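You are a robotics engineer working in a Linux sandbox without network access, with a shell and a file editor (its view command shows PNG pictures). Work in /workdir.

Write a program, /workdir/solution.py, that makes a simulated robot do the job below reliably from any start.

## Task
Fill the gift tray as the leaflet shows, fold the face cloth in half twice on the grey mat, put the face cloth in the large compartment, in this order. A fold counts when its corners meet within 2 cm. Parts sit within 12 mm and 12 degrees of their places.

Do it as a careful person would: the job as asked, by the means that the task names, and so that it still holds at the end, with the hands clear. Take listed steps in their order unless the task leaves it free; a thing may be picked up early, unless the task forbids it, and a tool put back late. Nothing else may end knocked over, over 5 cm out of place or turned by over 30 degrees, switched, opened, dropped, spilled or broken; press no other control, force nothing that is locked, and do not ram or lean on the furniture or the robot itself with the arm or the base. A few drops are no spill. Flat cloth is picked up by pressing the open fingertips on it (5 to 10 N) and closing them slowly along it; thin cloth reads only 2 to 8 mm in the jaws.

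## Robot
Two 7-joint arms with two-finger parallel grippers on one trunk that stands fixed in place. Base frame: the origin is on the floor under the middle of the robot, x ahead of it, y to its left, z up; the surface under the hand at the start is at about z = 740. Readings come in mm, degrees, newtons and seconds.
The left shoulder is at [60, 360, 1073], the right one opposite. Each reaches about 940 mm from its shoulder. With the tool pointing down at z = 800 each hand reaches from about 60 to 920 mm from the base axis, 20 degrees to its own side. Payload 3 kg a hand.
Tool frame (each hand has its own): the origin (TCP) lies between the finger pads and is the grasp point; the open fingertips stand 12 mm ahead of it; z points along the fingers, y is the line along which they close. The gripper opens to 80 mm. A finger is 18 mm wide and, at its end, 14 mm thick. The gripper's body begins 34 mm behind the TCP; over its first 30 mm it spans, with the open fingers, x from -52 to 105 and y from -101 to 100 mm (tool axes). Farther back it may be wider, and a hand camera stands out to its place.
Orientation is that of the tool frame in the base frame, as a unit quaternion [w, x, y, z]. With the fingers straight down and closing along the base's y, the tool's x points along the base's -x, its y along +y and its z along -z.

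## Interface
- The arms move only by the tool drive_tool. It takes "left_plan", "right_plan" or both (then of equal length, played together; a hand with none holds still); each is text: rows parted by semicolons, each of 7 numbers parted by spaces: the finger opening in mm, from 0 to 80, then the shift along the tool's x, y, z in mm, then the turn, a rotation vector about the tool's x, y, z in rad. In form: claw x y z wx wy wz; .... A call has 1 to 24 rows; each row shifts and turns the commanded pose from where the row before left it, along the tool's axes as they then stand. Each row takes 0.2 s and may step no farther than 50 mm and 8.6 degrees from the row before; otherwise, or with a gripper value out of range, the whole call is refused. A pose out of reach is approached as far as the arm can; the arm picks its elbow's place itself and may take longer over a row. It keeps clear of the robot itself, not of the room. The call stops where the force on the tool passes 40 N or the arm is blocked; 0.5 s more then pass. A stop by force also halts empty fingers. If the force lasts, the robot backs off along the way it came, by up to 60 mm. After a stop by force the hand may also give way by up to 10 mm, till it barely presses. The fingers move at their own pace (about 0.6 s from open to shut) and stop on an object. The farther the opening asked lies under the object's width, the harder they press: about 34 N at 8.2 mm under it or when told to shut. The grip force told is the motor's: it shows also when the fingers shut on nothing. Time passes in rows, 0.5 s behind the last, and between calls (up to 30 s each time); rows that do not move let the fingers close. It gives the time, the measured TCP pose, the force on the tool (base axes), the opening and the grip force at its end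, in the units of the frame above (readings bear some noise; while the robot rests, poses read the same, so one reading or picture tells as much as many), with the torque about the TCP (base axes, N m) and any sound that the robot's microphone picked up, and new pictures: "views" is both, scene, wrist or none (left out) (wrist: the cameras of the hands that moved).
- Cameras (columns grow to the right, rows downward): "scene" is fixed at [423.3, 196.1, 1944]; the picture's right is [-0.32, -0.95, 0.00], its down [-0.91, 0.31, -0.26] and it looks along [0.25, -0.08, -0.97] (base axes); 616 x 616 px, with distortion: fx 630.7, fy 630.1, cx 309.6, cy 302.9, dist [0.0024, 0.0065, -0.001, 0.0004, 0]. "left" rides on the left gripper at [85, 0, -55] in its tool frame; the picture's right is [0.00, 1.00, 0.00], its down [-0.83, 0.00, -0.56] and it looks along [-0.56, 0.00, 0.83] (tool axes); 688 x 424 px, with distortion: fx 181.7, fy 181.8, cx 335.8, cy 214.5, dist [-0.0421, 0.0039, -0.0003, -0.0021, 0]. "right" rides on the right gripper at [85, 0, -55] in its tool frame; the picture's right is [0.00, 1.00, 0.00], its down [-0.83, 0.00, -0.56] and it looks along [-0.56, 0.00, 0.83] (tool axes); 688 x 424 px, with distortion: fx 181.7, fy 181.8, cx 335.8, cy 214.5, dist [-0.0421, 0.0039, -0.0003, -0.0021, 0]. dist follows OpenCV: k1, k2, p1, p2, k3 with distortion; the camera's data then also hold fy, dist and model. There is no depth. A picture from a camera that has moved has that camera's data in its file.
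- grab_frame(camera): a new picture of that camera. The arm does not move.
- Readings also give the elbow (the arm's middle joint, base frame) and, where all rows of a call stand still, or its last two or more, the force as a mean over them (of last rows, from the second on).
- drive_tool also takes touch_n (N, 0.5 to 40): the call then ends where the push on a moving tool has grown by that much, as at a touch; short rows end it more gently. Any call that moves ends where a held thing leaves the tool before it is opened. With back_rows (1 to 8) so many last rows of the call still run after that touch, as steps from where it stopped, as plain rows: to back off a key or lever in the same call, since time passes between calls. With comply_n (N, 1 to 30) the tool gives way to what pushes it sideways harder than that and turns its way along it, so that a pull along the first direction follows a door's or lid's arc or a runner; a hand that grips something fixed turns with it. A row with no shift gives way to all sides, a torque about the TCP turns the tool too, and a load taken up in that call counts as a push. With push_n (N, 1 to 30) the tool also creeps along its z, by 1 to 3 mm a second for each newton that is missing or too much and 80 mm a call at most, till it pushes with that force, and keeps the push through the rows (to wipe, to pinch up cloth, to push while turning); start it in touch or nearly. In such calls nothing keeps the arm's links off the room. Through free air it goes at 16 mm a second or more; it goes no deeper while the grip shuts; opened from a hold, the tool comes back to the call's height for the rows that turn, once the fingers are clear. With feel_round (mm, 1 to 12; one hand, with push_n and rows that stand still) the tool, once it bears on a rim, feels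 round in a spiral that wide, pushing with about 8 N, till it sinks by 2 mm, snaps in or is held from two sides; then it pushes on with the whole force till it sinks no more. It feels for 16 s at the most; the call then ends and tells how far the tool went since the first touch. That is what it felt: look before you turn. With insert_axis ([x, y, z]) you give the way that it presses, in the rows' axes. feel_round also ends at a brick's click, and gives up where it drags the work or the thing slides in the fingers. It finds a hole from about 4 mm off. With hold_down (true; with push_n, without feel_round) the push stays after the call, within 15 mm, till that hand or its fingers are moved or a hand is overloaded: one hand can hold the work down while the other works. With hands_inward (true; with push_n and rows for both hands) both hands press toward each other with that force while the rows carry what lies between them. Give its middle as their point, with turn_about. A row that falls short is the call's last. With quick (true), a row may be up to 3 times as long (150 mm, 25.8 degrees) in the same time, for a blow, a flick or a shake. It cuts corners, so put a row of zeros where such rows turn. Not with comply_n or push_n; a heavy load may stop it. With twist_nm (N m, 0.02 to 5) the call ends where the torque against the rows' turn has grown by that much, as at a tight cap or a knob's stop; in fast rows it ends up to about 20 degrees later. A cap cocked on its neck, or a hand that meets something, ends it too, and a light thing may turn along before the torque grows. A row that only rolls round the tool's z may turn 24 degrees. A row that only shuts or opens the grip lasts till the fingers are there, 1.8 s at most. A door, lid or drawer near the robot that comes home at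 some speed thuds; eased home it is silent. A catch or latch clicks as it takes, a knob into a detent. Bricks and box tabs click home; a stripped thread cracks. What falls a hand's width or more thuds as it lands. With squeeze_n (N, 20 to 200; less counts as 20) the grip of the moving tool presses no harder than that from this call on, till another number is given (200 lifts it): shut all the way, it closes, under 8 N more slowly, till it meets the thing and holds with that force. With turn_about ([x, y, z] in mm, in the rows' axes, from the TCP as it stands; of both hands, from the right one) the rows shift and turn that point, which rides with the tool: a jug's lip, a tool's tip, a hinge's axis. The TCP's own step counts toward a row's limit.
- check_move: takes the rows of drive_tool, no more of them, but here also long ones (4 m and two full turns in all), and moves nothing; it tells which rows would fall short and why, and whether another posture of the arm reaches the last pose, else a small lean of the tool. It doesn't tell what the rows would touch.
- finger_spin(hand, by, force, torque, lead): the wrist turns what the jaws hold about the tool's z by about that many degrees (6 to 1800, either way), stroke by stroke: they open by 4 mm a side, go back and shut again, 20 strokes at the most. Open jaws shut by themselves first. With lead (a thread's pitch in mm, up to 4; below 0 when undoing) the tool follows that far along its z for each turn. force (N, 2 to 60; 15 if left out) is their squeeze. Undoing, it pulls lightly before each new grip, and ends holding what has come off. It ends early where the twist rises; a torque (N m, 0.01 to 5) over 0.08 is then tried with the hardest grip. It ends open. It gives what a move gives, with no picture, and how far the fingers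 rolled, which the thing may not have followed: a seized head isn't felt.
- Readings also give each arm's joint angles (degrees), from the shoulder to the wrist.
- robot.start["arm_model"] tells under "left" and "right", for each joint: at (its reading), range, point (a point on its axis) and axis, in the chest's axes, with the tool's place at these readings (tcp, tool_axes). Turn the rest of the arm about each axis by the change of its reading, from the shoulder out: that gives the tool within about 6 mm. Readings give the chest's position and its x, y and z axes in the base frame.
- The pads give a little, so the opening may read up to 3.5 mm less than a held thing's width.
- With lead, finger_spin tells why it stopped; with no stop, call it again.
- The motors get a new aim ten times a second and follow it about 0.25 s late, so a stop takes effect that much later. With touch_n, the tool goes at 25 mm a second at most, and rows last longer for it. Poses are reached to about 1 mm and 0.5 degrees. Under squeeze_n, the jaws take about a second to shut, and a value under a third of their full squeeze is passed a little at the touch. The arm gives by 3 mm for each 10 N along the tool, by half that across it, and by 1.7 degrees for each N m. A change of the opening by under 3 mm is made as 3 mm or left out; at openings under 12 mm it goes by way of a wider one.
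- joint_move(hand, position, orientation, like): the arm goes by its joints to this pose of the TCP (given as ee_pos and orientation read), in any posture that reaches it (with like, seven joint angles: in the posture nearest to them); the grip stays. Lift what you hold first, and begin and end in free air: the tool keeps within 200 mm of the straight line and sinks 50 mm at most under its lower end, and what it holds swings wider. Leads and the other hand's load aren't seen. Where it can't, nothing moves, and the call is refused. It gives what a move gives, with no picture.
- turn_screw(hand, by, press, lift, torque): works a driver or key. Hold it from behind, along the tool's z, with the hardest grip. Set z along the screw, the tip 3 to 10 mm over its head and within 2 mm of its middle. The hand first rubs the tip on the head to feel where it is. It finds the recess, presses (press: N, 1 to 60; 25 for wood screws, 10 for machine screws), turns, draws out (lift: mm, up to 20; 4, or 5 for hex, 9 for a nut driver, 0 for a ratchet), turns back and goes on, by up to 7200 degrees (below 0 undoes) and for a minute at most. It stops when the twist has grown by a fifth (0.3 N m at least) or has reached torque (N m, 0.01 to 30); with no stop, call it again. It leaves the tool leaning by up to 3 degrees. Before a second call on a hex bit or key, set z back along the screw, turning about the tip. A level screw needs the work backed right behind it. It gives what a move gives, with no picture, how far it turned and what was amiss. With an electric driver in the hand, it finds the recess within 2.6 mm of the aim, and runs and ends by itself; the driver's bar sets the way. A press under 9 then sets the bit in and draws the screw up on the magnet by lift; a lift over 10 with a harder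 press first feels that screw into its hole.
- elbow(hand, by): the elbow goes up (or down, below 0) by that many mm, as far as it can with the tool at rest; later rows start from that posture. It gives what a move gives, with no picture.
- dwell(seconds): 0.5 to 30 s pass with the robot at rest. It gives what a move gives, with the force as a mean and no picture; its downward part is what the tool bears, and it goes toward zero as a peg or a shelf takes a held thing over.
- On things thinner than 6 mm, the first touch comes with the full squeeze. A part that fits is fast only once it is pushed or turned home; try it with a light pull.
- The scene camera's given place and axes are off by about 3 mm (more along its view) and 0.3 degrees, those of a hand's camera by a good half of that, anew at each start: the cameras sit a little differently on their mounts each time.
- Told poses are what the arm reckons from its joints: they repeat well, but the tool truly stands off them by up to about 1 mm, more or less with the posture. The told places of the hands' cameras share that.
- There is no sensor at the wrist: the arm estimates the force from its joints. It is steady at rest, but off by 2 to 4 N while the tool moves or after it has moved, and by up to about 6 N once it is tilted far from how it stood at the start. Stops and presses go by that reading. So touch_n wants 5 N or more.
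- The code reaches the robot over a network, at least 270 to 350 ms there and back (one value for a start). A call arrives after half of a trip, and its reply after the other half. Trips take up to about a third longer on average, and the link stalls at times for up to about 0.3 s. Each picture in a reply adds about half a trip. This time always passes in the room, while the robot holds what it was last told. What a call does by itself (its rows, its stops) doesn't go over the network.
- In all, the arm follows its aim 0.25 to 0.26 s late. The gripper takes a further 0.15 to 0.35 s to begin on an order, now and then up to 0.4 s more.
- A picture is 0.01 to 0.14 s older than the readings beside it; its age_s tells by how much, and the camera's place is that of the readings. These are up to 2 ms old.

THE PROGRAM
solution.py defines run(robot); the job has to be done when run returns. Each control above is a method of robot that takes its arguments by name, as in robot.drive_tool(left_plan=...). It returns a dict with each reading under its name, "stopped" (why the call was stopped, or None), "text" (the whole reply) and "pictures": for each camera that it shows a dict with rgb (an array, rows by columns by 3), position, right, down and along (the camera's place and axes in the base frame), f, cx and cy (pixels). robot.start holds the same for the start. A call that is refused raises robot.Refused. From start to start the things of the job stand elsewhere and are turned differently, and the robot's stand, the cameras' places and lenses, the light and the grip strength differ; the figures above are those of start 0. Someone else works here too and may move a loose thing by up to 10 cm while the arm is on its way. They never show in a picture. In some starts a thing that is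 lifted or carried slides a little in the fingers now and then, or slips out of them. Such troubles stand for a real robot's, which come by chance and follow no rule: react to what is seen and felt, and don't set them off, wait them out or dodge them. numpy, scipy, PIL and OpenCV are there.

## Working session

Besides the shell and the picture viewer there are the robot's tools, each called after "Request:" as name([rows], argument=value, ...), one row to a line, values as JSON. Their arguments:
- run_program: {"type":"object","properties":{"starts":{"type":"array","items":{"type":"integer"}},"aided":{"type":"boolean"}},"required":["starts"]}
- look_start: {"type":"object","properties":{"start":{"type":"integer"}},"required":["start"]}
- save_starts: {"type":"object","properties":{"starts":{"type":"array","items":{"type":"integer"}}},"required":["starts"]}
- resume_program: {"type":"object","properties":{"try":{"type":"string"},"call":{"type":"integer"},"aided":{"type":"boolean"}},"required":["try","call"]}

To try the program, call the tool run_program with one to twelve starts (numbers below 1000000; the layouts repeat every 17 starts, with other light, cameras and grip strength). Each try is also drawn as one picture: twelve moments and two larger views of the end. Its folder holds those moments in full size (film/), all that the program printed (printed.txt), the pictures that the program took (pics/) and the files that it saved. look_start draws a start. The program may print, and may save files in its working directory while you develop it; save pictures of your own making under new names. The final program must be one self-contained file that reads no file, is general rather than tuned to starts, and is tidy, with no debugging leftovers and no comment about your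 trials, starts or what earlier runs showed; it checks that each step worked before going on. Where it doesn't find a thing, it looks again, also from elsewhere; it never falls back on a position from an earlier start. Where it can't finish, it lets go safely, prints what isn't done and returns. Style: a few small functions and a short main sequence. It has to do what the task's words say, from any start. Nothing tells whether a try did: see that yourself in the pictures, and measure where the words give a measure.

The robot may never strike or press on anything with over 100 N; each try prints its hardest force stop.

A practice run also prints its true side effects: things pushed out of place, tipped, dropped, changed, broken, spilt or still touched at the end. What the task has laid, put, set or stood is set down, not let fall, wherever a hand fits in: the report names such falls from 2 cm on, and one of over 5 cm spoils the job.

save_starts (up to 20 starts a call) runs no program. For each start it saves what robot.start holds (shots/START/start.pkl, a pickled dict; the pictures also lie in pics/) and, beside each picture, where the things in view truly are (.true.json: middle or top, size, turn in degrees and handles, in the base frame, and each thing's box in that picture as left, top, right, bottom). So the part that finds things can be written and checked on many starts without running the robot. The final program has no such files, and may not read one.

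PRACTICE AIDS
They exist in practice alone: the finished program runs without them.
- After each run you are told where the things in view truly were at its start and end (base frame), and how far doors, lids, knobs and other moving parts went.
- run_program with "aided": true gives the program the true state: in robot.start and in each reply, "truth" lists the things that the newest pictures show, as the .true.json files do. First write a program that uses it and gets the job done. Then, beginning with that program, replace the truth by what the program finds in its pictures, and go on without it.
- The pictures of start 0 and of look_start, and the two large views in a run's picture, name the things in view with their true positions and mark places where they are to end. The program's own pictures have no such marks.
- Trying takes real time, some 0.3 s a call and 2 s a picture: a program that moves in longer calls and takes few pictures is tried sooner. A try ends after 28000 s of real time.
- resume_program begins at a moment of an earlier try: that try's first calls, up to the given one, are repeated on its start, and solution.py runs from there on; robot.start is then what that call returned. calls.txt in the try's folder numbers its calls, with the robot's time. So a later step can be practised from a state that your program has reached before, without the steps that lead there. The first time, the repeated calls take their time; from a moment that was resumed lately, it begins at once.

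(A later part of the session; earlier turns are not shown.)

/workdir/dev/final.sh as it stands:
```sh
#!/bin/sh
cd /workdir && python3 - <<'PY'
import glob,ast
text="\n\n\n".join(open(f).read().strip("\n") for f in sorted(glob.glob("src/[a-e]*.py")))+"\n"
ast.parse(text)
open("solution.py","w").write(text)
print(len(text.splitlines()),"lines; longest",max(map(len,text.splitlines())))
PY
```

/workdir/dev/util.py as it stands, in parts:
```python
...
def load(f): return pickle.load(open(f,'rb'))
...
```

View /workdir/runs/040_start204/film.png

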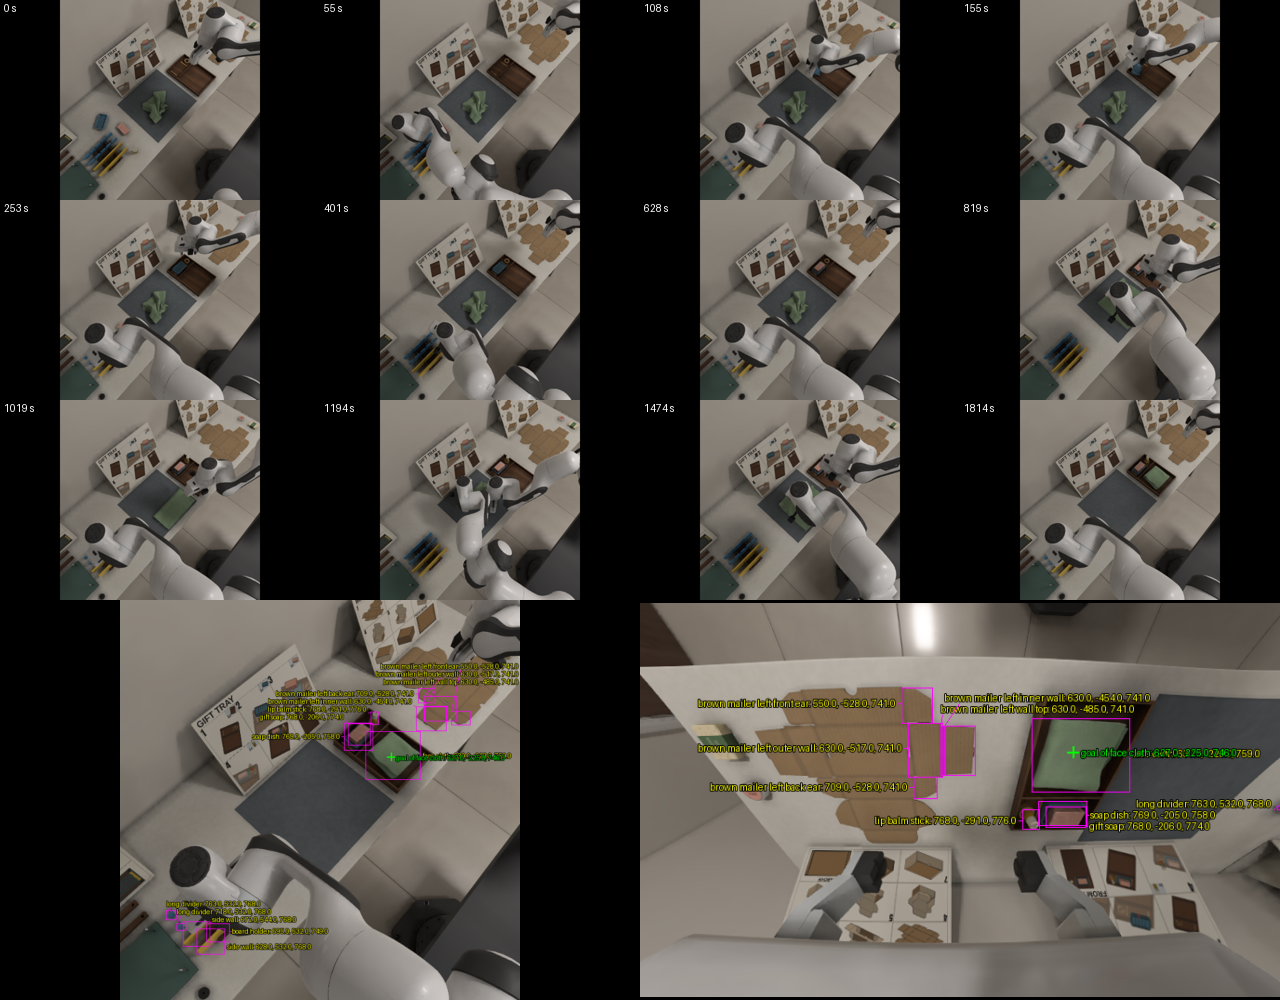

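```bash
cd /workdir && for r in runs/040_*; do echo -n "$r "; grep -o "cloth \[\[.*" $r/log.txt | tail -1; done; python3 - <<'E'
import json
d=json.load(open('/workdir/start0/pics/000_scene.true.json')) if False else None
import glob
f=sorted(glob.glob('/workdir/shots/0/**/*.true.json',recursive=True)); print(f)
for x in json.load(open(f[0])) if isinstance(json.load(open(f[0])),list) else json.load(open(f[0])).get('things'):
    if 'cloth' in x['name']: print(x)
E
```

```text
runs/040_start109 cloth [[514,-274,749],[513,-274,755],[513,-267,762],[514,-280,774]] 0.26 790.0
runs/040_start111 cloth [[510,-271,749],[513,-263,753],[514,-256,757],[510,-271,772]] 0.27 786.0
runs/040_start200 cloth [[521,-210,749],[528,-219,774],[521,-211,765],[521,-208,757]] 0.24 797.0
runs/040_start201 cloth [[566,-223,749],[568,-219,754],[567,-215,760],[567,-226,774]] 0.23 799.0
runs/040_start202 cloth [[523,-217,749],[522,-218,754],[524,-215,760],[517,-228,772]] 0.26 786.0
runs/040_start203 cloth [[518,-268,749],[518,-267,755],[519,-262,760],[517,-273,772]] 0.22 795.0
runs/040_start204 cloth [[568,-166,771],[576,-151,762],[570,-161,755],[573,-164,749]] 0.27 785.0
runs/040_start205 cloth [[512,-274,749],[514,-272,754],[512,-267,760],[517,-278,775]] 0.23 800.0
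runs/040_start206 cloth [[516,-170,749],[522,-168,754],[523,-163,760],[517,-175,772]] 0.26 792.0
runs/040_start207 cloth [[522,-267,749],[532,-256,754],[534,-253,759],[533,-262,773]] 0.24 797.0
runs/040_start208 cloth [[571,-269,749],[566,-277,771],[565,-274,763],[573,-262,755]] 0.23 798.0
runs/040_start209 cloth [[581,-215,755],[568,-219,749],[567,-224,772],[573,-212,765]] 0.23 800.0
['/workdir/shots/0/pics/000_left.true.json', '/workdir/shots/0/pics/000_right.true.json', '/workdir/shots/0/pics/000_scene.true.json']
{'name': 'face cloth', 'centre': [677.0, 124.0, 764.0], 'corners': [[746.0, 189.0, 745.0], [613.0, 206.0, 765.0], [632.0, 66.0, 758.0], [731.0, -3.0, 747.0]], 'top_z': 802.0, 'own_corners': [[686.0, 186.0, 746.0], [627.0, 113.0, 745.0], [721.0, -12.0, 745.0], [746.0, 189.0, 745.0]], 'lies_open': 0.32, 'box': [107, 265, 175, 305]}
```

```bash
cd /workdir && grep -nE "Looking|choose_grip|route|locate" runs/040_start204/log.txt | cut -c1-200 | head -60
```

```text
8:  > locate grey mat [705.4  88.  741. ] yaw -0 tilt 0 ERR [ 0.4 -2.  -1. ] -0.1 (0.1s)
13:  > locate gift tray [ 676.6 -226.4  754. ] yaw -0 tilt 0 ERR [ 1.6 -1.4  0. ] -0.0 (0.2s)
28:  > locate soap dish [870.3 425.9 752. ] yaw -58 tilt 0 ERR [ 0.3 -0.1  0. ] 0.1 (0.1s)
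33:  > locate soap dish [870.2 425.8 752. ] yaw -58 tilt 0 ERR [ 0.2 -0.2  0. ] 0.3 (0.1s)
34:  > locate lip balm [581.2 407.  770. ] yaw -8 tilt 0 ERR [-0.8 -0.   0. ] -37.6 (0.5s)
35:  > choose_grip [870.2 425.8 758. ] [-57.7  10.7 -16.9] op 80.0 clear 16 end [595.4 -32.  759. ] [ 2.3 20.   0.8] (0.2s)
36:  > route [[870.0, 426.0, 836.0], [733.0, 197.0, 836.0], [595.0, -32.0, 836.0]] (0.2s)
56:  > locate soap dish [594.3 -31.8 754. ] yaw 1 tilt 0 ERR [-0.7  0.2  0. ] -1.4 (0.1s)
57:  > locate lip balm [582.8 410.8 770. ] yaw 17 tilt 0 ERR [0.8 3.8 0. ] -12.5 (0.1s)
58:  > route [[543.0, -32.0, 820.0], [671.0, -96.0, 820.0], [799.0, -159.0, 820.0]] (0.0s)
65:Looking again: stopped in row 20 (right hand): the held thing left the tool; the commanded pose is now the measured one
73:  > locate gift tray [ 675.7 -224.9  754. ] yaw -0 tilt 0 ERR [0.7 0.1 0. ] -0.1 (0.5s)
88:  > locate soap dish [ 767.  -179.9  773.9] yaw 116 tilt 15 ERR [-5.   3.1  0.9] -0.2 (0.1s)
96:  > locate soap dish [ 771.  -183.3  772.6] yaw -64 tilt 27 ERR [-1.  -0.3 -0.4] -0.3 (0.7s)
97:  > locate lip balm [581.7 412.4 770. ] yaw -6 tilt 0 ERR [-0.3  5.4  0. ] -36.1 (0.1s)
98:  > choose_grip [ 783.2 -208.5  777.4] [114.5  -0.    0. ] op 80.0 clear 1 end [589.8 -54.9 771. ] [54.5 -1.7 -2.4] (1.0s)
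99:  > route [[783.0, -208.0, 837.0], [686.0, -132.0, 837.0], [590.0, -55.0, 837.0]] (0.0s)
116:  > locate soap dish [611.8 -36.6 754. ] yaw 55 tilt 0 ERR [-0.2 -0.6  0. ] -0.9 (0.1s)
117:  > locate lip balm [581.7 412.4 770. ] yaw -6 tilt 0 ERR [-0.3  5.4  0. ] -36.1 (0.1s)
118:  > route [[641.0, 5.0, 842.0], [720.0, -77.0, 842.0], [799.0, -159.0, 842.0]] (0.4s)
144:  > locate gift tray [ 674.8 -225.   754. ] yaw 0 tilt 0 ERR [ 0.8 -0.   0. ] 0.0 (0.2s)
159:  > locate gift soap [734.8 364.2 752. ] yaw -3 tilt 0 ERR [-1.2  0.2  0. ] -0.4 (0.1s)
164:  > locate gift soap [735.7 364.  752. ] yaw -3 tilt 0 ERR [-0.3  0.   0. ] 0.3 (0.1s)
165:  > locate lip balm [580.5 407.5 770. ] yaw -4 tilt 0 ERR [-1.5  0.5  0. ] -33.8 (4.5s)
166:  > choose_grip [749.7 363.3 758. ] [-2.7  0.  -0. ] op 64.0 clear 2 end [609.4 -32.7 760. ] [-2.7  0.  -0. ] (0.6s)
167:  > route [[750.0, 363.0, 836.0], [680.0, 165.0, 836.0], [609.0, -33.0, 836.0]] (0.3s)
173:Looking again: the gift soap is not in the fingers
183:  > locate gift tray [ 675.3 -225.   754. ] yaw 0 tilt 0 ERR [1.3 0.  0. ] 0.2 (0.4s)
198:  > locate gift soap [660.3 382.7 752. ] yaw -5 tilt 0 ERR [-0.7 -0.3  0. ] 0.7 (0.1s)
203:  > locate gift soap [660.9 382.3 752. ] yaw -6 tilt 0 ERR [-0.1 -0.7  0. ] 0.5 (0.1s)
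204:  > locate lip balm [581.3 406.7 770. ] yaw -53 tilt 0 ERR [-0.7 -0.3  0. ] 7.5 (0.8s)
205:  > choose_grip [660.9 382.3 758. ] [-185.5   10.    -1. ] op 64.0 clear -4 end [595.4 -32.  760. ] [-185.5   10.    -1. ] (0.7s)
206:  > route [[661.0, 382.0, 836.0], [628.0, 175.0, 836.0], [595.0, -32.0, 836.0]] (0.3s)
211:Looking again: the hand did not get to the gift soap
221:  > locate gift tray [ 675.1 -225.4  754. ] yaw 0 tilt 0 ERR [ 1.1 -0.4  0. ] 0.1 (0.3s)
236:  > locate gift soap [659.9 382.8 752. ] yaw -6 tilt 0 ERR [-1.1 -0.2  0. ] -0.4 (0.1s)
241:  > locate gift soap [661.2 382.9 752. ] yaw -6 tilt 0 ERR [ 0.2 -0.1  0. ] 0.4 (0.1s)
242:  > locate lip balm [581.3 407.7 770. ] yaw -58 tilt 0 ERR [-0.7  0.7  0. ] 1.7 (0.9s)
243:  > choose_grip [661.2 382.9 758. ] [-185.6   19.9   -2. ] op 64.0 clear -9 end [605.4 -32.  760. ] [-185.6   19.9   -2. ] (0.9s)
244:  > route [[661.0, 383.0, 836.0], [633.0, 175.0, 836.0], [605.0, -32.0, 836.0]] (0.4s)
252:Looking again: stopped in row 10 (left hand): the held thing left the tool; the commanded pose is now the measured one
263:  > locate gift tray [ 675.4 -224.5  754. ] yaw 0 tilt 0 ERR [1.4 0.5 0. ] 0.2 (0.7s)
278:  > locate gift soap [647.9 303.7 752. ] yaw -4 tilt 0 ERR [-0.1 -0.3  0. ] -0.3 (0.1s)
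283:  > locate gift soap [648.4 303.6 752. ] yaw -4 tilt 0 ERR [ 0.4 -0.4  0. ] 0.1 (0.1s)
284:  > locate lip balm [581.4 407.6 770. ] yaw 59 tilt 0 ERR [-0.6  0.6  0. ] 29.3 (0.9s)
285:  > choose_grip [676.4 301.7 758. ] [-3.9  0.  -0. ] op 64.0 clear 7 end [623.3 -33.9 760. ] [-3.9  0.  -0. ] (1.3s)
286:  > route [[676.0, 302.0, 777.0], [555.0, 268.0, 777.0], [623.0, -34.0, 777.0]] (0.2s)
293:Looking again: stopped in row 6 (left hand): the held thing left the tool; the commanded pose is now the measured one
303:  > locate gift tray [ 674.8 -225.   754. ] yaw 0 tilt 0 ERR [ 0.8 -0.   0. ] 0.0 (0.4s)
318:  > locate gift soap [617.4 295.3 752. ] yaw -8 tilt 0 ERR [-0.6 -0.7 -1. ] 0.4 (0.1s)
323:  > locate gift soap [618.2 295.7 752. ] yaw -8 tilt 0 ERR [ 0.2 -0.3 -1. ] 0.1 (0.1s)
324:  > locate lip balm [581.5 407.3 770. ] yaw 65 tilt 0 ERR [-0.5  0.3  0. ] 35.3 (0.6s)
325:  > choose_grip [604.3 297.7 758. ] [-22.9   0.   -0. ] op 64.0 clear 20 end [581.5 -30.1 760. ] [-22.9   0.   -0. ] (1.2s)
326:  > route [[604.0, 298.0, 836.0], [593.0, 134.0, 836.0], [582.0, -30.0, 836.0]] (0.4s)
345:  > locate gift soap [592.7 -35.2 754. ] yaw -21 tilt 0 ERR [-0.3 -0.2  0. ] 0.4 (0.1s)
346:  > locate lip balm [583.6 412.1 770. ] yaw 6 tilt 0 ERR [1.6 5.1 0. ] -24.0 (0.1s)
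347:  > route [[593.0, -35.0, 842.0], [680.0, -120.0, 842.0], [768.0, -205.0, 842.0]] (0.3s)
372:  > locate gift tray [ 674.4 -225.3  754. ] yaw 0 tilt 0 ERR [ 0.4 -0.3  0. ] 0.0 (0.2s)
387:  > locate lip balm [581.3 407.2 770. ] yaw 61 tilt 0 ERR [-0.7  0.2  0. ] 31.2 (3.2s)
392:  > locate lip balm [582.2 406.6 770. ] yaw 12 tilt 0 ERR [ 0.2 -0.4  0. ] -18.0 (1.1s)
```

```bash
cd /workdir && awk '/> flatten/{f=1} f' runs/040_start209/log.txt | grep -E "cloth \[\[|exact_corner|^G|misfit|notch|shortfall" | sed -E 's/^( #[0-9]+).*(cloth \[\[.*)/\1 \2/' | cut -c1-170; echo; grep -B40 "> flatten" runs/040_start209/log.txt | grep -E "cloth \[\[|exact_corner|misfit" | sed -E 's/^( #[0-9]+).*(cloth \[\[.*)/\1 \2/'
```

```text
 #248 cloth [[768,151,763],[531,144,745],[544,-125,745],[773,-110,757]] 0.93 768.0
 #249 cloth [[563,149,766],[531,144,745],[544,-125,745],[573,-113,763]] 0.52 773.0
 #250 cloth [[535,146,751],[522,139,745],[541,-124,745],[541,-116,756]] 0.52 763.0
G fold 14 [[13,7],[0,8]] (0.1s)
  > misfit 5.5 (0.0s)
  > exact_corner 3 [522.8 148.7] (0.1s)
  > exact_corner 2 [659.5 155.2] (0.1s)
 #273 cloth [[542,146,752],[525,141,745],[541,-124,745],[541,-116,756]] 0.52 764.0
G slide 17 [[16,6],[0,8]] by [8. 0.] (0.0s)
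  > exact_corner 3 [524.8 146.3] (0.1s)
  > exact_corner 2 [661.5 154.9] (0.1s)
  > exact_corner 0 [ 538.  -123.1] (0.1s)
  > exact_corner 1 [ 671.9 -117.8] (0.1s)
 #300 cloth [[541,147,751],[525,141,745],[558,-110,759],[550,-91,777]] 0.48 777.0
 #301 cloth [[541,147,751],[525,141,745],[541,89,769],[535,103,780]] 0.26 798.0
 #302 cloth [[540,148,750],[525,141,745],[529,144,768],[531,156,761]] 0.27 783.0
G fold 16 [[15,7],[6,15],[4,3]] (0.1s)
  > misfit 5.9 (0.0s)
  > exact_corner 3 [523.6 158.9] (0.1s)
  > top_shortfall 16.0
G short16 16 [[15,7],[6,15],[4,3]] (0.0s)
  > notch 11.8 (0.0s)
  > exact_corner 0 [525.8  13.9] (0.1s)
  > exact_corner 1 [669.8  20.7] (0.1s)
 #335 cloth [[540,148,750],[525,141,745],[529,140,768],[531,152,760]] 0.23 783.0
 #336 cloth [[541,144,750],[525,137,745],[530,136,768],[533,147,761]] 0.23 794.0
 #337 cloth [[581,-215,755],[568,-219,749],[567,-224,772],[573,-212,765]] 0.23 800.0
  > misfit 3.7 (0.0s)
  > exact_corner 3 [ 562.4 -210.8] (0.1s)
  > top_shortfall 16.0
G short16 18 [[13,4],[5,7],[-2,-6]] (0.0s)
  > notch 9.2 (0.0s)

 #211 cloth [[587,154,815],[813,150,756],[821,-109,751],[612,-105,816]] 0.85 830.0
 #212 cloth [[432,152,1030],[435,143,791],[455,-119,798],[433,-107,1031]] 0.12 1045.0
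 #213 cloth [[771,152,751],[531,144,745],[542,-125,745],[771,-111,753]] 0.9 767.0
 #214 cloth [[799,152,752],[531,144,745],[542,-124,745],[801,-110,755]] 0.99 755.0
  > misfit 8.8 (0.0s)
  > exact_corner 0 [ 540.6 -123.9] (0.1s)
  > exact_corner 1 [ 805.2 -111.1] (0.1s)
  > exact_corner 2 [801.2 154.9] (0.1s)
  > exact_corner 3 [530.7 147.1] (0.1s)
```

```bash
cd /workdir && awk '/> flatten/{f=1} f' runs/040_start207/log.txt | grep -E "cloth \[\[|exact_corner|^G|misfit|notch|shortfall" | sed -E 's/^( #[0-9]+).*(cloth \[\[.*)/\1 \2/' | cut -c1-170
```

```text
 #254 cloth [[469,127,745],[705,116,768],[708,-140,761],[472,-142,745]] 0.93 768.0
 #255 cloth [[469,127,745],[498,123,775],[500,-133,767],[472,-142,745]] 0.52 775.0
 #256 cloth [[469,127,745],[472,129,751],[472,-130,754],[472,-142,745]] 0.52 763.0
G fold 12 [[3,2],[0,12]] (0.1s)
  > misfit 4.7 (0.0s)
  > exact_corner 3 [467.9 131.2] (0.1s)
  > exact_corner 2 [602.4 128.9] (0.1s)
  > exact_corner 0 [ 469.4 -142.3] (0.1s)
  > exact_corner 1 [ 605.6 -140.1] (0.1s)
 #290 cloth [[469,127,745],[472,129,751],[476,-115,770],[490,-130,745]] 0.48 777.0
 #291 cloth [[469,127,745],[472,129,751],[473,102,788],[481,72,768]] 0.26 802.0
 #292 cloth [[469,127,745],[474,136,750],[474,136,756],[471,127,769]] 0.27 779.0
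G fold 10 [[5,9],[5,9],[2,0]] (0.0s)
  > misfit 7.7 (0.0s)
  > exact_corner 3 [464.6 138.3] (0.1s)
  > top_shortfall 12.0
G short12 10 [[5,9],[5,9],[2,0]] (0.0s)
  > notch 11.8 (0.0s)
  > exact_corner 0 [458.6  -5. ] (0.1s)
  > exact_corner 1 [604.1  -2.8] (0.1s)
 #326 cloth [[470,123,745],[476,133,750],[476,133,756],[474,123,769]] 0.24 791.0
 #327 cloth [[522,-267,749],[532,-256,754],[534,-253,759],[533,-262,773]] 0.24 797.0
  > misfit 5.3 (0.0s)
  > exact_corner 3 [ 521.1 -252.3] (0.1s)
  > top_shortfall 10.5
G short10 18 [[10,11],[12,14],[10,4]] (0.0s)
  > notch 11.8 (0.0s)
```

```bash
cd /workdir && sh dev/final.sh && python3 - <<'E'
import ast,re
src=open('solution.py').read(); t=ast.parse(src)
names=[n.name for n in ast.walk(t) if isinstance(n,(ast.FunctionDef,ast.ClassDef))]
for n in t.body:
    if isinstance(n,ast.Assign):
        for x in ast.walk(n.targets[0]):
            if isinstance(x,ast.Name): names.append(x.id)
    if isinstance(n,(ast.Import,ast.ImportFrom)): names+= [a.asname or a.name for a in n.names]
print([n for n in names if len(re.findall(r'\b'+n+r'\b',src))<2])
for f in ast.walk(t):
    if isinstance(f,ast.FunctionDef):
        st={x.id for x in ast.walk(f) if isinstance(x,ast.Name) and isinstance(x.ctx,ast.Store)}|{a.arg for a in f.args.args}
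        ld={x.id for x in ast.walk(f) if isinstance(x,ast.Name) and isinstance(x.ctx,ast.Load)}
        if st-ld-{'_'}: print(f.name,st-ld-{'_'})
E
cp solution.py dev/final_041.py
```

```text
1131 lines; longest 122
['run']
```

Request:
run_program(starts=[300,301,302,303,304,305,306,307,308,309,310,311])

```text
start 300: the program ran to its end; ended at 3142 s after 1218 calls; force stops 0; side effects: none; picture: runs/041_start300/film.png
truly, at the start (base frame, mm): soap dish middle [849.0, 265.0, 752.0], turned 28.0 degrees; gift soap middle [501.0, 356.0, 752.0], turned -27.0 degrees; lip balm stick middle [601.0, 242.0, 770.0], turned 153.0 degrees; face cloth middle [642.0, -7.0, 764.0], its own corners [[631.0, 67.0, 748.0], [588.0, -22.0, 745.0], [681.0, -135.0, 745.0], [700.0, 70.0, 747.0]], 32% lying open; grey mat top [655.0, -10.0, 742.0], turned -90.0 degrees; large compartment top [578.0, -325.0, 746.0], turned -90.0 degrees; gift tray middle [625.0, -325.0, 754.0], turned -90.0 degrees; side wall middle [577.0, 432.0, 768.0], turned -90.0 degrees; side wall middle [622.0, 432.0, 768.0], turned -90.0 degrees; long divider middle [667.0, 432.0, 768.0], turned -90.0 degrees; brown mailer left inner wall middle [580.0, -554.0, 741.0], turned to -0.0 degrees (shut 90.0, open 0.0); board holder middle [645.0, 432.0, 749.0], turned -90.0 degrees; long divider middle [712.0, 432.0, 768.0], turned -90.0 degrees; brown mailer left wall top middle [580.0, -585.0, 741.0], turned to -0.0 degrees (shut 90.0, open 0.0); brown mailer left outer wall middle [580.0, -617.0, 741.0], turned to -0.0 degrees (shut 90.0, open 0.0); gift tray leaflet middle [949.0, -85.0, 873.0], turned -90.0 degrees
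truly, at the end (base frame, mm): soap dish middle [719.0, -306.0, 758.0], turned -90.0 degrees; gift soap middle [718.0, -306.0, 774.0], turned -90.0 degrees; lip balm stick middle [719.0, -391.0, 776.0], turned 153.0 degrees; face cloth middle [620.0, -13.0, 746.0], its own corners [[483.0, 115.0, 746.0], [499.0, -153.0, 745.0], [743.0, -140.0, 750.0], [747.0, 123.0, 745.0]], 96% lying open; grey mat top [655.0, -10.0, 742.0], turned -90.0 degrees; large compartment top [578.0, -325.0, 746.0], turned -90.0 degrees; gift tray leaflet middle [949.0, -85.0, 873.0], turned -90.0 degrees; gift tray middle [625.0, -325.0, 754.0], turned -90.0 degrees; long divider middle [712.0, 432.0, 768.0], turned -90.0 degrees; long divider middle [667.0, 432.0, 768.0], turned -90.0 degrees; board holder middle [645.0, 432.0, 749.0], turned -90.0 degrees; side wall middle [622.0, 432.0, 768.0], turned -90.0 degrees; side wall middle [577.0, 432.0, 768.0], turned -90.0 degrees
truly, parts that move: brown mailer left inner wall turns from 90 (shut) to 0 (open) degrees: -0 at the start, -0 to -0 on the way, -0 at the end; brown mailer left wall top turns from 90 (shut) to 0 (open) degrees: -0 at the start, -0 to -0 on the way, -0 at the end; brown mailer left outer wall turns from 90 (shut) to 0 (open) degrees: -0 at the start, -0 to -0 on the way, -0 at the end; brown mailer left back ear turns from 90 (shut) to 0 (open) degrees: 0 at the start, 0 to 0 on the way, 0 at the end; brown mailer left lid wing turns from 90 (shut) to 0 (open) degrees: 0 at the start, 0 to 0 on the way, 0 at the end; brown mailer left front ear turns from 90 (shut) to 0 (open) degrees: -0 at the start, -0 to -0 on the way, -0 at the end; brown mailer back wall turns from 90 (shut) to 0 (open) degrees: -0 at the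 start, -0 to -0 on the way, -0 at the end; brown mailer front wall turns from 90 (shut) to 0 (open) degrees: 0 at the start, 0 to 0 on the way, 0 at the end
Starting over with the face cloth: the face cloth could not be spread out
Starting over with the face cloth: the face cloth could not be spread out
Starting over with the face cloth: the face cloth could not be spread out
Starting over with the face cloth: the face cloth could not be spread out
Starting over with the face cloth: the face cloth could not be spread out
Stopped, because the face cloth does not lie folded in the large compartment. Not done: fold and put away the face cloth.

start 301: the program ran to its end; ended at 874 s after 377 calls; force stops 1, the hardest at 40 N; side effects: none; picture: runs/041_start301/film.png
truly, at the start (base frame, mm): soap dish middle [659.0, 259.0, 752.0], turned 106.0 degrees; gift soap middle [486.0, 356.0, 752.0], turned -130.0 degrees; lip balm stick middle [572.0, 267.0, 770.0], turned -71.0 degrees; face cloth middle [694.0, -43.0, 762.0], its own corners [[699.0, 24.0, 748.0], [638.0, -45.0, 745.0], [725.0, -183.0, 745.0], [754.0, 28.0, 746.0]], 35% lying open; grey mat top [655.0, -10.0, 742.0], turned -90.0 degrees; large compartment top [578.0, -325.0, 746.0], turned -90.0 degrees; side wall middle [622.0, 432.0, 768.0], turned -90.0 degrees; long divider middle [667.0, 432.0, 768.0], turned -90.0 degrees; side wall middle [577.0, 432.0, 768.0], turned -90.0 degrees; long divider middle [712.0, 432.0, 768.0], turned -90.0 degrees; gift tray middle [625.0, -325.0, 754.0], turned -90.0 degrees; board holder middle [645.0, 432.0, 749.0], turned -90.0 degrees; thumb nut middle [495.0, 595.0, 748.0], turned -90.0 degrees; gift tray leaflet middle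 [949.0, -85.0, 873.0], turned -90.0 degrees; brown mailer left inner wall middle [580.0, -554.0, 741.0], turned to -0.0 degrees (shut 90.0, open 0.0); brown mailer left wall top middle [580.0, -585.0, 741.0], turned to -0.0 degrees (shut 90.0, open 0.0)
truly, at the end (base frame, mm): soap dish middle [720.0, -305.0, 758.0], turned 90.0 degrees; gift soap middle [719.0, -307.0, 774.0], turned 90.0 degrees; lip balm stick middle [719.0, -391.0, 776.0], turned -70.0 degrees; face cloth middle [582.0, -322.0, 759.0], its own corners [[523.0, -259.0, 749.0], [520.0, -256.0, 755.0], [524.0, -248.0, 762.0], [516.0, -263.0, 773.0]], 26% lying open; grey mat top [655.0, -10.0, 742.0], turned -90.0 degrees; large compartment top [578.0, -325.0, 746.0], turned -90.0 degrees; side wall middle [622.0, 432.0, 768.0], turned -90.0 degrees; side wall middle [577.0, 432.0, 768.0], turned -90.0 degrees; long divider middle [667.0, 432.0, 768.0], turned -90.0 degrees; long divider middle [712.0, 432.0, 768.0], turned -90.0 degrees; board holder middle [645.0, 432.0, 749.0], turned -90.0 degrees; brown mailer left inner wall middle [580.0, -554.0, 741.0], turned to -0.0 degrees (shut 90.0, open 0.0); brown mailer left wall top middle [580.0, -585.0, 741.0], turned to -0.0 degrees (shut 90.0, open 0.0); gift tray middle [625.0, -325.0, 754.0], turned -90.0 degrees; brown mailer left outer wall middle [580.0, -617.0, 741.0], turned to -0.0 degrees (shut 90.0, open 0.0); thumb nut middle [495.0, 595.0, 748.0], turned -90.0 degrees
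truly, parts that move: brown mailer left inner wall turns from 90 (shut) to 0 (open) degrees: -0 at the start, -0 to -0 on the way, -0 at the end; brown mailer left wall top turns from 90 (shut) to 0 (open) degrees: -0 at the start, -0 to -0 on the way, -0 at the end; brown mailer left back ear turns from 90 (shut) to 0 (open) degrees: 0 at the start, 0 to 0 on the way, 0 at the end; brown mailer left lid wing turns from 90 (shut) to 0 (open) degrees: 0 at the start, 0 to 0 on the way, 0 at the end; brown mailer left outer wall turns from 90 (shut) to 0 (open) degrees: -0 at the start, -0 to -0 on the way, -0 at the end; brown mailer left front ear turns from 90 (shut) to 0 (open) degrees: -0 at the start, -0 to -0 on the way, -0 at the end; brown mailer back wall turns from 90 (shut) to 0 (open) degrees: -0 at the start, -0 to -0 on the way, -0 at the end; brown mailer front wall turns from 90 (shut) to 0 (open) degrees: 0 at the start, 0 to 0 on the way, 0 at the end
Looking again: the soap dish is not in the fingers
Done.

start 302: the program ran to its end; ended at 867 s after 372 calls; force stops 0; side effects: none; picture: runs/041_start302/film.png
truly, at the start (base frame, mm): soap dish middle [631.0, 288.0, 752.0], turned -62.0 degrees; gift soap middle [486.0, 344.0, 752.0], turned -122.0 degrees; lip balm stick middle [753.0, 263.0, 770.0], turned -114.0 degrees; face cloth middle [648.0, 11.0, 764.0], its own corners [[644.0, 82.0, 747.0], [595.0, -4.0, 745.0], [683.0, -117.0, 745.0], [712.0, 82.0, 747.0]], 31% lying open; grey mat top [655.0, 40.0, 742.0], turned -90.0 degrees; large compartment top [578.0, -275.0, 746.0], turned -90.0 degrees; side wall middle [577.0, 482.0, 768.0], turned -90.0 degrees; side wall middle [622.0, 482.0, 768.0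], turned -90.0 degrees; long divider middle [667.0, 482.0, 768.0], turned -90.0 degrees; board holder middle [645.0, 482.0, 749.0], turned -90.0 degrees; long divider middle [712.0, 482.0, 768.0], turned -90.0 degrees; gift tray middle [625.0, -275.0, 754.0], turned -90.0 degrees; brown mailer left inner wall middle [580.0, -504.0, 741.0], turned to -0.0 degrees (shut 90.0, open 0.0); thumb nut middle [495.0, 645.0, 748.0], turned -90.0 degrees; brown mailer left wall top middle [580.0, -535.0, 741.0], turned to -0.0 degrees (shut 90.0, open 0.0)
truly, at the end (base frame, mm): soap dish middle [718.0, -254.0, 758.0], turned -91.0 degrees; gift soap middle [719.0, -255.0, 774.0], turned -89.0 degrees; lip balm stick middle [719.0, -340.0, 776.0], turned -115.0 degrees; face cloth middle [579.0, -281.0, 759.0], its own corners [[515.0, -219.0, 749.0], [511.0, -231.0, 771.0], [512.0, -221.0, 763.0], [516.0, -219.0, 756.0]], 26% lying open; grey mat top [655.0, 40.0, 742.0], turned -90.0 degrees; large compartment top [578.0, -275.0, 746.0], turned -90.0 degrees; side wall middle [622.0, 482.0, 768.0], turned -90.0 degrees; side wall middle [577.0, 482.0, 768.0], turned -90.0 degrees; long divider middle [667.0, 482.0, 768.0], turned -90.0 degrees; long divider middle [712.0, 482.0, 768.0], turned -90.0 degrees; board holder middle [645.0, 482.0, 749.0], turned -90.0 degrees; brown mailer left inner wall middle [580.0, -504.0, 741.0], turned to -0.0 degrees (shut 90.0, open 0.0); brown mailer left wall top middle [580.0, -535.0, 741.0], turned to -0.0 degrees (shut 90.0, open 0.0); brown mailer left outer wall middle [580.0, -567.0, 741.0], turned to -0.0 degrees (shut 90.0, open 0.0); brown mailer left back ear middle [659.0, -578.0, 741.0], turned to 0.0 degrees (shut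 90.0, open 0.0); brown mailer left front ear middle [500.0, -578.0, 741.0], turned to -0.0 degrees (shut 90.0, open 0.0)
truly, parts that move: brown mailer left inner wall turns from 90 (shut) to 0 (open) degrees: -0 at the start, -0 to -0 on the way, -0 at the end; brown mailer left wall top turns from 90 (shut) to 0 (open) degrees: -0 at the start, -0 to -0 on the way, -0 at the end; brown mailer left outer wall turns from 90 (shut) to 0 (open) degrees: -0 at the start, -0 to -0 on the way, -0 at the end; brown mailer left back ear turns from 90 (shut) to 0 (open) degrees: 0 at the start, 0 to 0 on the way, 0 at the end; brown mailer left lid wing turns from 90 (shut) to 0 (open) degrees: 0 at the start, 0 to 0 on the way, 0 at the end; brown mailer left front ear turns from 90 (shut) to 0 (open) degrees: -0 at the start, -0 to -0 on the way, -0 at the end; brown mailer back wall turns from 90 (shut) to 0 (open) degrees: -0 at the start, -0 to -0 on the way, -0 at the end; brown mailer front wall turns from 90 (shut) to 0 (open) degrees: 0 at the start, 0 to 0 on the way, 0 at the end
Done.

start 303: the program ran to its end; ended at 990 s after 421 calls; force stops 0; side effects: none; picture: runs/041_start303/film.png
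truly, at the start (base frame, mm): soap dish middle [763.0, 302.0, 752.0], turned -177.0 degrees; gift soap middle [527.0, 364.0, 752.0], turned 163.0 degrees; lip balm stick middle [610.0, 268.0, 770.0], turned 166.0 degrees; face cloth middle [690.0, 43.0, 764.0], its own corners [[711.0, 112.0, 750.0], [642.0, 53.0, 745.0], [693.0, -93.0, 745.0], [765.0, 100.0, 746.0]], 32% lying open; grey mat top [705.0, 40.0, 742.0], turned -90.0 degrees; large compartment top [628.0, -275.0, 746.0], turned -90.0 degrees; gift tray middle [675.0, -275.0, 754.0], turned -90.0 degrees; side wall middle [627.0, 482.0, 768.0], turned -90.0 degrees; side wall middle [672.0, 482.0, 768.0], turned -90.0 degrees
truly, at the end (base frame, mm): soap dish middle [763.0, -260.0, 758.0], turned 88.0 degrees; gift soap middle [763.0, -260.0, 774.0], turned 88.0 degrees; lip balm stick middle [761.0, -345.0, 776.0], turned -77.0 degrees; face cloth middle [623.0, -279.0, 758.0], its own corners [[561.0, -217.0, 749.0], [558.0, -212.0, 755.0], [559.0, -216.0, 760.0], [556.0, -222.0, 773.0]], 26% lying open; grey mat top [705.0, 40.0, 742.0], turned -90.0 degrees; large compartment top [622.0, -275.0, 746.0], turned -91.0 degrees; side wall middle [627.0, 482.0, 768.0], turned -90.0 degrees; side wall middle [672.0, 482.0, 768.0], turned -90.0 degrees; long divider middle [717.0, 482.0, 768.0], turned -90.0 degrees; brown mailer left inner wall middle [630.0, -504.0, 741.0], turned to -0.0 degrees (shut 90.0, open 0.0); brown mailer left wall top middle [630.0, -535.0, 741.0], turned to -0.0 degrees (shut 90.0, open 0.0); board holder middle [695.0, 482.0, 749.0], turned -90.0 degrees; long divider middle [762.0, 482.0, 768.0], turned -90.0 degrees; brown mailer left outer wall middle [630.0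, -567.0, 741.0], turned to -0.0 degrees (shut 90.0, open 0.0); brown mailer left front ear middle [550.0, -578.0, 741.0], turned to -0.0 degrees (shut 90.0, open 0.0); brown mailer left back ear middle [709.0, -578.0, 741.0], turned to 0.0 degrees (shut 90.0, open 0.0)
truly, parts that move: brown mailer left inner wall turns from 90 (shut) to 0 (open) degrees: -0 at the start, -0 to -0 on the way, -0 at the end; brown mailer left wall top turns from 90 (shut) to 0 (open) degrees: -0 at the start, -0 to -0 on the way, -0 at the end; brown mailer left outer wall turns from 90 (shut) to 0 (open) degrees: -0 at the start, -0 to -0 on the way, -0 at the end; brown mailer left back ear turns from 90 (shut) to 0 (open) degrees: 0 at the start, 0 to 0 on the way, 0 at the end; brown mailer left lid wing turns from 90 (shut) to 0 (open) degrees: 0 at the start, 0 to 0 on the way, 0 at the end; brown mailer left front ear turns from 90 (shut) to 0 (open) degrees: -0 at the start, -0 to -0 on the way, -0 at the end; brown mailer front wall turns from 90 (shut) to 0 (open) degrees: 0 at the start, 0 to 0 on the way, 0 at the end; brown mailer back wall turns from 90 (shut) to 0 (open) degrees: -0 at the start, -0 to -0 on the way, -0 at the end
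Looking again: stopped in row 10 (left hand): the held thing left the tool; the commanded pose is now the measured one
Looking again: stopped in row 11 (left hand): the held thing left the tool; the commanded pose is now the measured one
Done.

start 304: the program ran to its end; ended at 800 s after 362 calls; force stops 0; side effects: none; picture: runs/041_start304/film.png
truly, at the start (base frame, mm): soap dish middle [679.0, 305.0, 752.0], turned -142.0 degrees; gift soap middle [551.0, 291.0, 752.0], turned -106.0 degrees; lip balm stick middle [935.0, 211.0, 770.0], turned 36.0 degrees; face cloth middle [687.0, 95.0, 764.0], its own corners [[714.0, 154.0, 746.0], [633.0, 110.0, 745.0], [655.0, -39.0, 745.0], [758.0, 121.0, 745.0]], 31% lying open; grey mat top [655.0, 40.0, 742.0], turned -90.0 degrees; large compartment top [578.0, -275.0, 746.0], turned -90.0 degrees; gift tray middle [625.0, -275.0, 754.0], turned -90.0 degrees; side wall middle [622.0, 482.0, 768.0], turned -90.0 degrees; side wall middle [577.0, 482.0, 768.0], turned -90.0 degrees; long divider middle [667.0, 482.0, 768.0], turned -90.0 degrees; brown mailer left inner wall middle [580.0, -504.0, 741.0], turned to -0.0 degrees (shut 90.0, open 0.0); long divider middle [712.0, 482.0, 768.0], turned -90.0 degrees; board holder middle [645.0, 482.0, 749.0], turned -90.0 degrees; brown mailer left wall top middle [580.0, -535.0, 741.0], turned to -0.0 degrees (shut 90.0, open 0.0); gift tray leaflet middle [944.0, -43.0, 873.0], turned -88.0 degrees; brown mailer left outer wall middle [580.0, -567.0, 741.0], turned to -0.0 degrees (shut 90.0, open 0.0)
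truly, at the end (base frame, mm): soap dish middle [718.0, -257.0, 758.0], turned -90.0 degrees; gift soap middle [719.0, -256.0, 774.0], turned -90.0 degrees; lip balm stick middle [718.0, -342.0, 776.0], turned 36.0 degrees; face cloth middle [583.0, -279.0, 759.0], its own corners [[525.0, -218.0, 749.0], [524.0, -208.0, 756.0], [518.0, -209.0, 763.0], [531.0, -214.0, 773.0]], 26% lying open; grey mat top [655.0, 40.0, 742.0], turned -90.0 degrees; large compartment top [578.0, -275.0, 746.0], turned -90.0 degrees; side wall middle [622.0, 482.0, 768.0], turned -90.0 degrees; side wall middle [577.0, 482.0, 768.0], turned -90.0 degrees; long divider middle [667.0, 482.0, 768.0], turned -90.0 degrees; long divider middle [712.0, 482.0, 768.0], turned -90.0 degrees; board holder middle [645.0, 482.0, 749.0], turned -90.0 degrees; brown mailer left inner wall middle [580.0, -504.0, 741.0], turned to -0.0 degrees (shut 90.0, open 0.0); brown mailer left wall top middle [580.0, -535.0, 741.0], turned to -0.0 degrees (shut 90.0, open 0.0); brown mailer left outer wall middle [580.0, -567.0, 741.0], turned to -0.0 degrees (shut 90.0, open 0.0); brown mailer left back ear middle [659.0, -578.0, 741.0], turned to 0.0 degrees (shut 90.0, open 0.0); brown mailer left front ear middle [500.0, -578.0, 741.0], turned to -0.0 degrees (shut 90.0, open 0.0)
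truly, parts that move: brown mailer left inner wall turns from 90 (shut) to 0 (open) degrees: -0 at the start, -0 to -0 on the way, -0 at the end; brown mailer left wall top turns from 90 (shut) to 0 (open) degrees: -0 at the start, -0 to -0 on the way, -0 at the end; brown mailer left outer wall turns from 90 (shut) to 0 (open) degrees: -0 at the start, -0 to -0 on the way, -0 at the end; brown mailer left back ear turns from 90 (shut) to 0 (open) degrees: 0 at the start, 0 to 0 on the way, 0 at the end; brown mailer left lid wing turns from 90 (shut) to 0 (open) degrees: 0 at the start, 0 to 0 on the way, 0 at the end; brown mailer left front ear turns from 90 (shut) to 0 (open) degrees: -0 at the start, -0 to -0 on the way, -0 at the end; brown mailer back wall turns from 90 (shut) to 0 (open) degrees: -0 at the start, -0 to -0 on the way, -0 at the end; brown mailer front wall turns from 90 (shut) to 0 (open) degrees: 0 at the start, 0 to 0 on the way, 0 at the end
Looking again: the hand did not get to the lip balm
Done.

start 305: the program ran to its end; ended at 827 s after 361 calls; force stops 0; side effects: none; picture: runs/041_start305/film.png
truly, at the start (base frame, mm): soap dish middle [588.0, 214.0, 753.0], turned 143.0 degrees; gift soap middle [763.0, 243.0, 752.0], turned -22.0 degrees; lip balm stick middle [498.0, 297.0, 770.0], turned -23.0 degrees; face cloth middle [698.0, -2.0, 763.0], its own corners [[718.0, 62.0, 747.0], [642.0, 5.0, 745.0], [700.0, -137.0, 745.0], [776.0, 52.0, 746.0]], 32% lying open; grey mat top [655.0, -10.0, 742.0], turned -90.0 degrees; large compartment top [578.0, -325.0, 746.0], turned -90.0 degrees; gift tray middle [625.0, -325.0, 754.0], turned -90.0 degrees; thumb nut middle [495.0, 595.0, 748.0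], turned -90.0 degrees; short divider middle [555.0, 880.0, 768.0], turned 0.0 degrees; slab mould base middle [645.0, 700.0, 784.0], turned -90.0 degrees; short divider middle [555.0, 920.0, 768.0], turned 0.0 degrees; board holder middle [555.0, 940.0, 749.0], turned 0.0 degrees; side wall middle [577.0, 432.0, 768.0], turned -90.0 degrees; brown mailer left inner wall middle [580.0, -554.0, 741.0], turned to -0.0 degrees (shut 90.0, open 0.0); side wall middle [622.0, 432.0, 768.0], turned -90.0 degrees; clamp bar middle [780.0, 700.0, 746.0], turned -90.0 degrees
truly, at the end (base frame, mm): soap dish middle [719.0, -304.0, 758.0], turned 90.0 degrees; gift soap middle [720.0, -305.0, 774.0], turned -90.0 degrees; lip balm stick middle [719.0, -391.0, 776.0], turned -23.0 degrees; face cloth middle [576.0, -332.0, 759.0], its own corners [[510.0, -273.0, 749.0], [511.0, -272.0, 755.0], [508.0, -270.0, 763.0], [508.0, -284.0, 774.0]], 26% lying open; grey mat top [655.0, -10.0, 742.0], turned -90.0 degrees; large compartment top [578.0, -325.0, 746.0], turned -90.0 degrees; side wall middle [622.0, 432.0, 768.0], turned -90.0 degrees; side wall middle [577.0, 432.0, 768.0], turned -90.0 degrees; long divider middle [667.0, 432.0, 768.0], turned -90.0 degrees; long divider middle [712.0, 432.0, 768.0], turned -90.0 degrees; board holder middle [645.0, 432.0, 749.0], turned -90.0 degrees; brown mailer left inner wall middle [580.0, -554.0, 741.0], turned to -0.0 degrees (shut 90.0, open 0.0); brown mailer left wall top middle [580.0, -585.0, 741.0], turned to -0.0 degrees (shut 90.0, open 0.0); gift tray middle [625.0, -325.0, 754.0], turned -90.0 degrees; brown mailer left outer wall middle [580.0, -617.0, 741.0], turned to -0.0 degrees (shut 90.0, open 0.0); thumb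 nut middle [495.0, 595.0, 748.0], turned -90.0 degrees
truly, parts that move: brown mailer left inner wall turns from 90 (shut) to 0 (open) degrees: -0 at the start, -0 to -0 on the way, -0 at the end; brown mailer left wall top turns from 90 (shut) to 0 (open) degrees: -0 at the start, -0 to -0 on the way, -0 at the end; brown mailer left back ear turns from 90 (shut) to 0 (open) degrees: 0 at the start, 0 to 0 on the way, 0 at the end; brown mailer left lid wing turns from 90 (shut) to 0 (open) degrees: 0 at the start, 0 to 0 on the way, 0 at the end; brown mailer left outer wall turns from 90 (shut) to 0 (open) degrees: -0 at the start, -0 to -0 on the way, -0 at the end; brown mailer left front ear turns from 90 (shut) to 0 (open) degrees: -0 at the start, -0 to -0 on the way, -0 at the end; brown mailer back wall turns from 90 (shut) to 0 (open) degrees: -0 at the start, -0 to -0 on the way, -0 at the end; brown mailer front wall turns from 90 (shut) to 0 (open) degrees: 0 at the start, 0 to 0 on the way, 0 at the end
Done.

start 306: the program ran to its end; ended at 1111 s after 475 calls; force stops 0; side effects: none; picture: runs/041_start306/film.png
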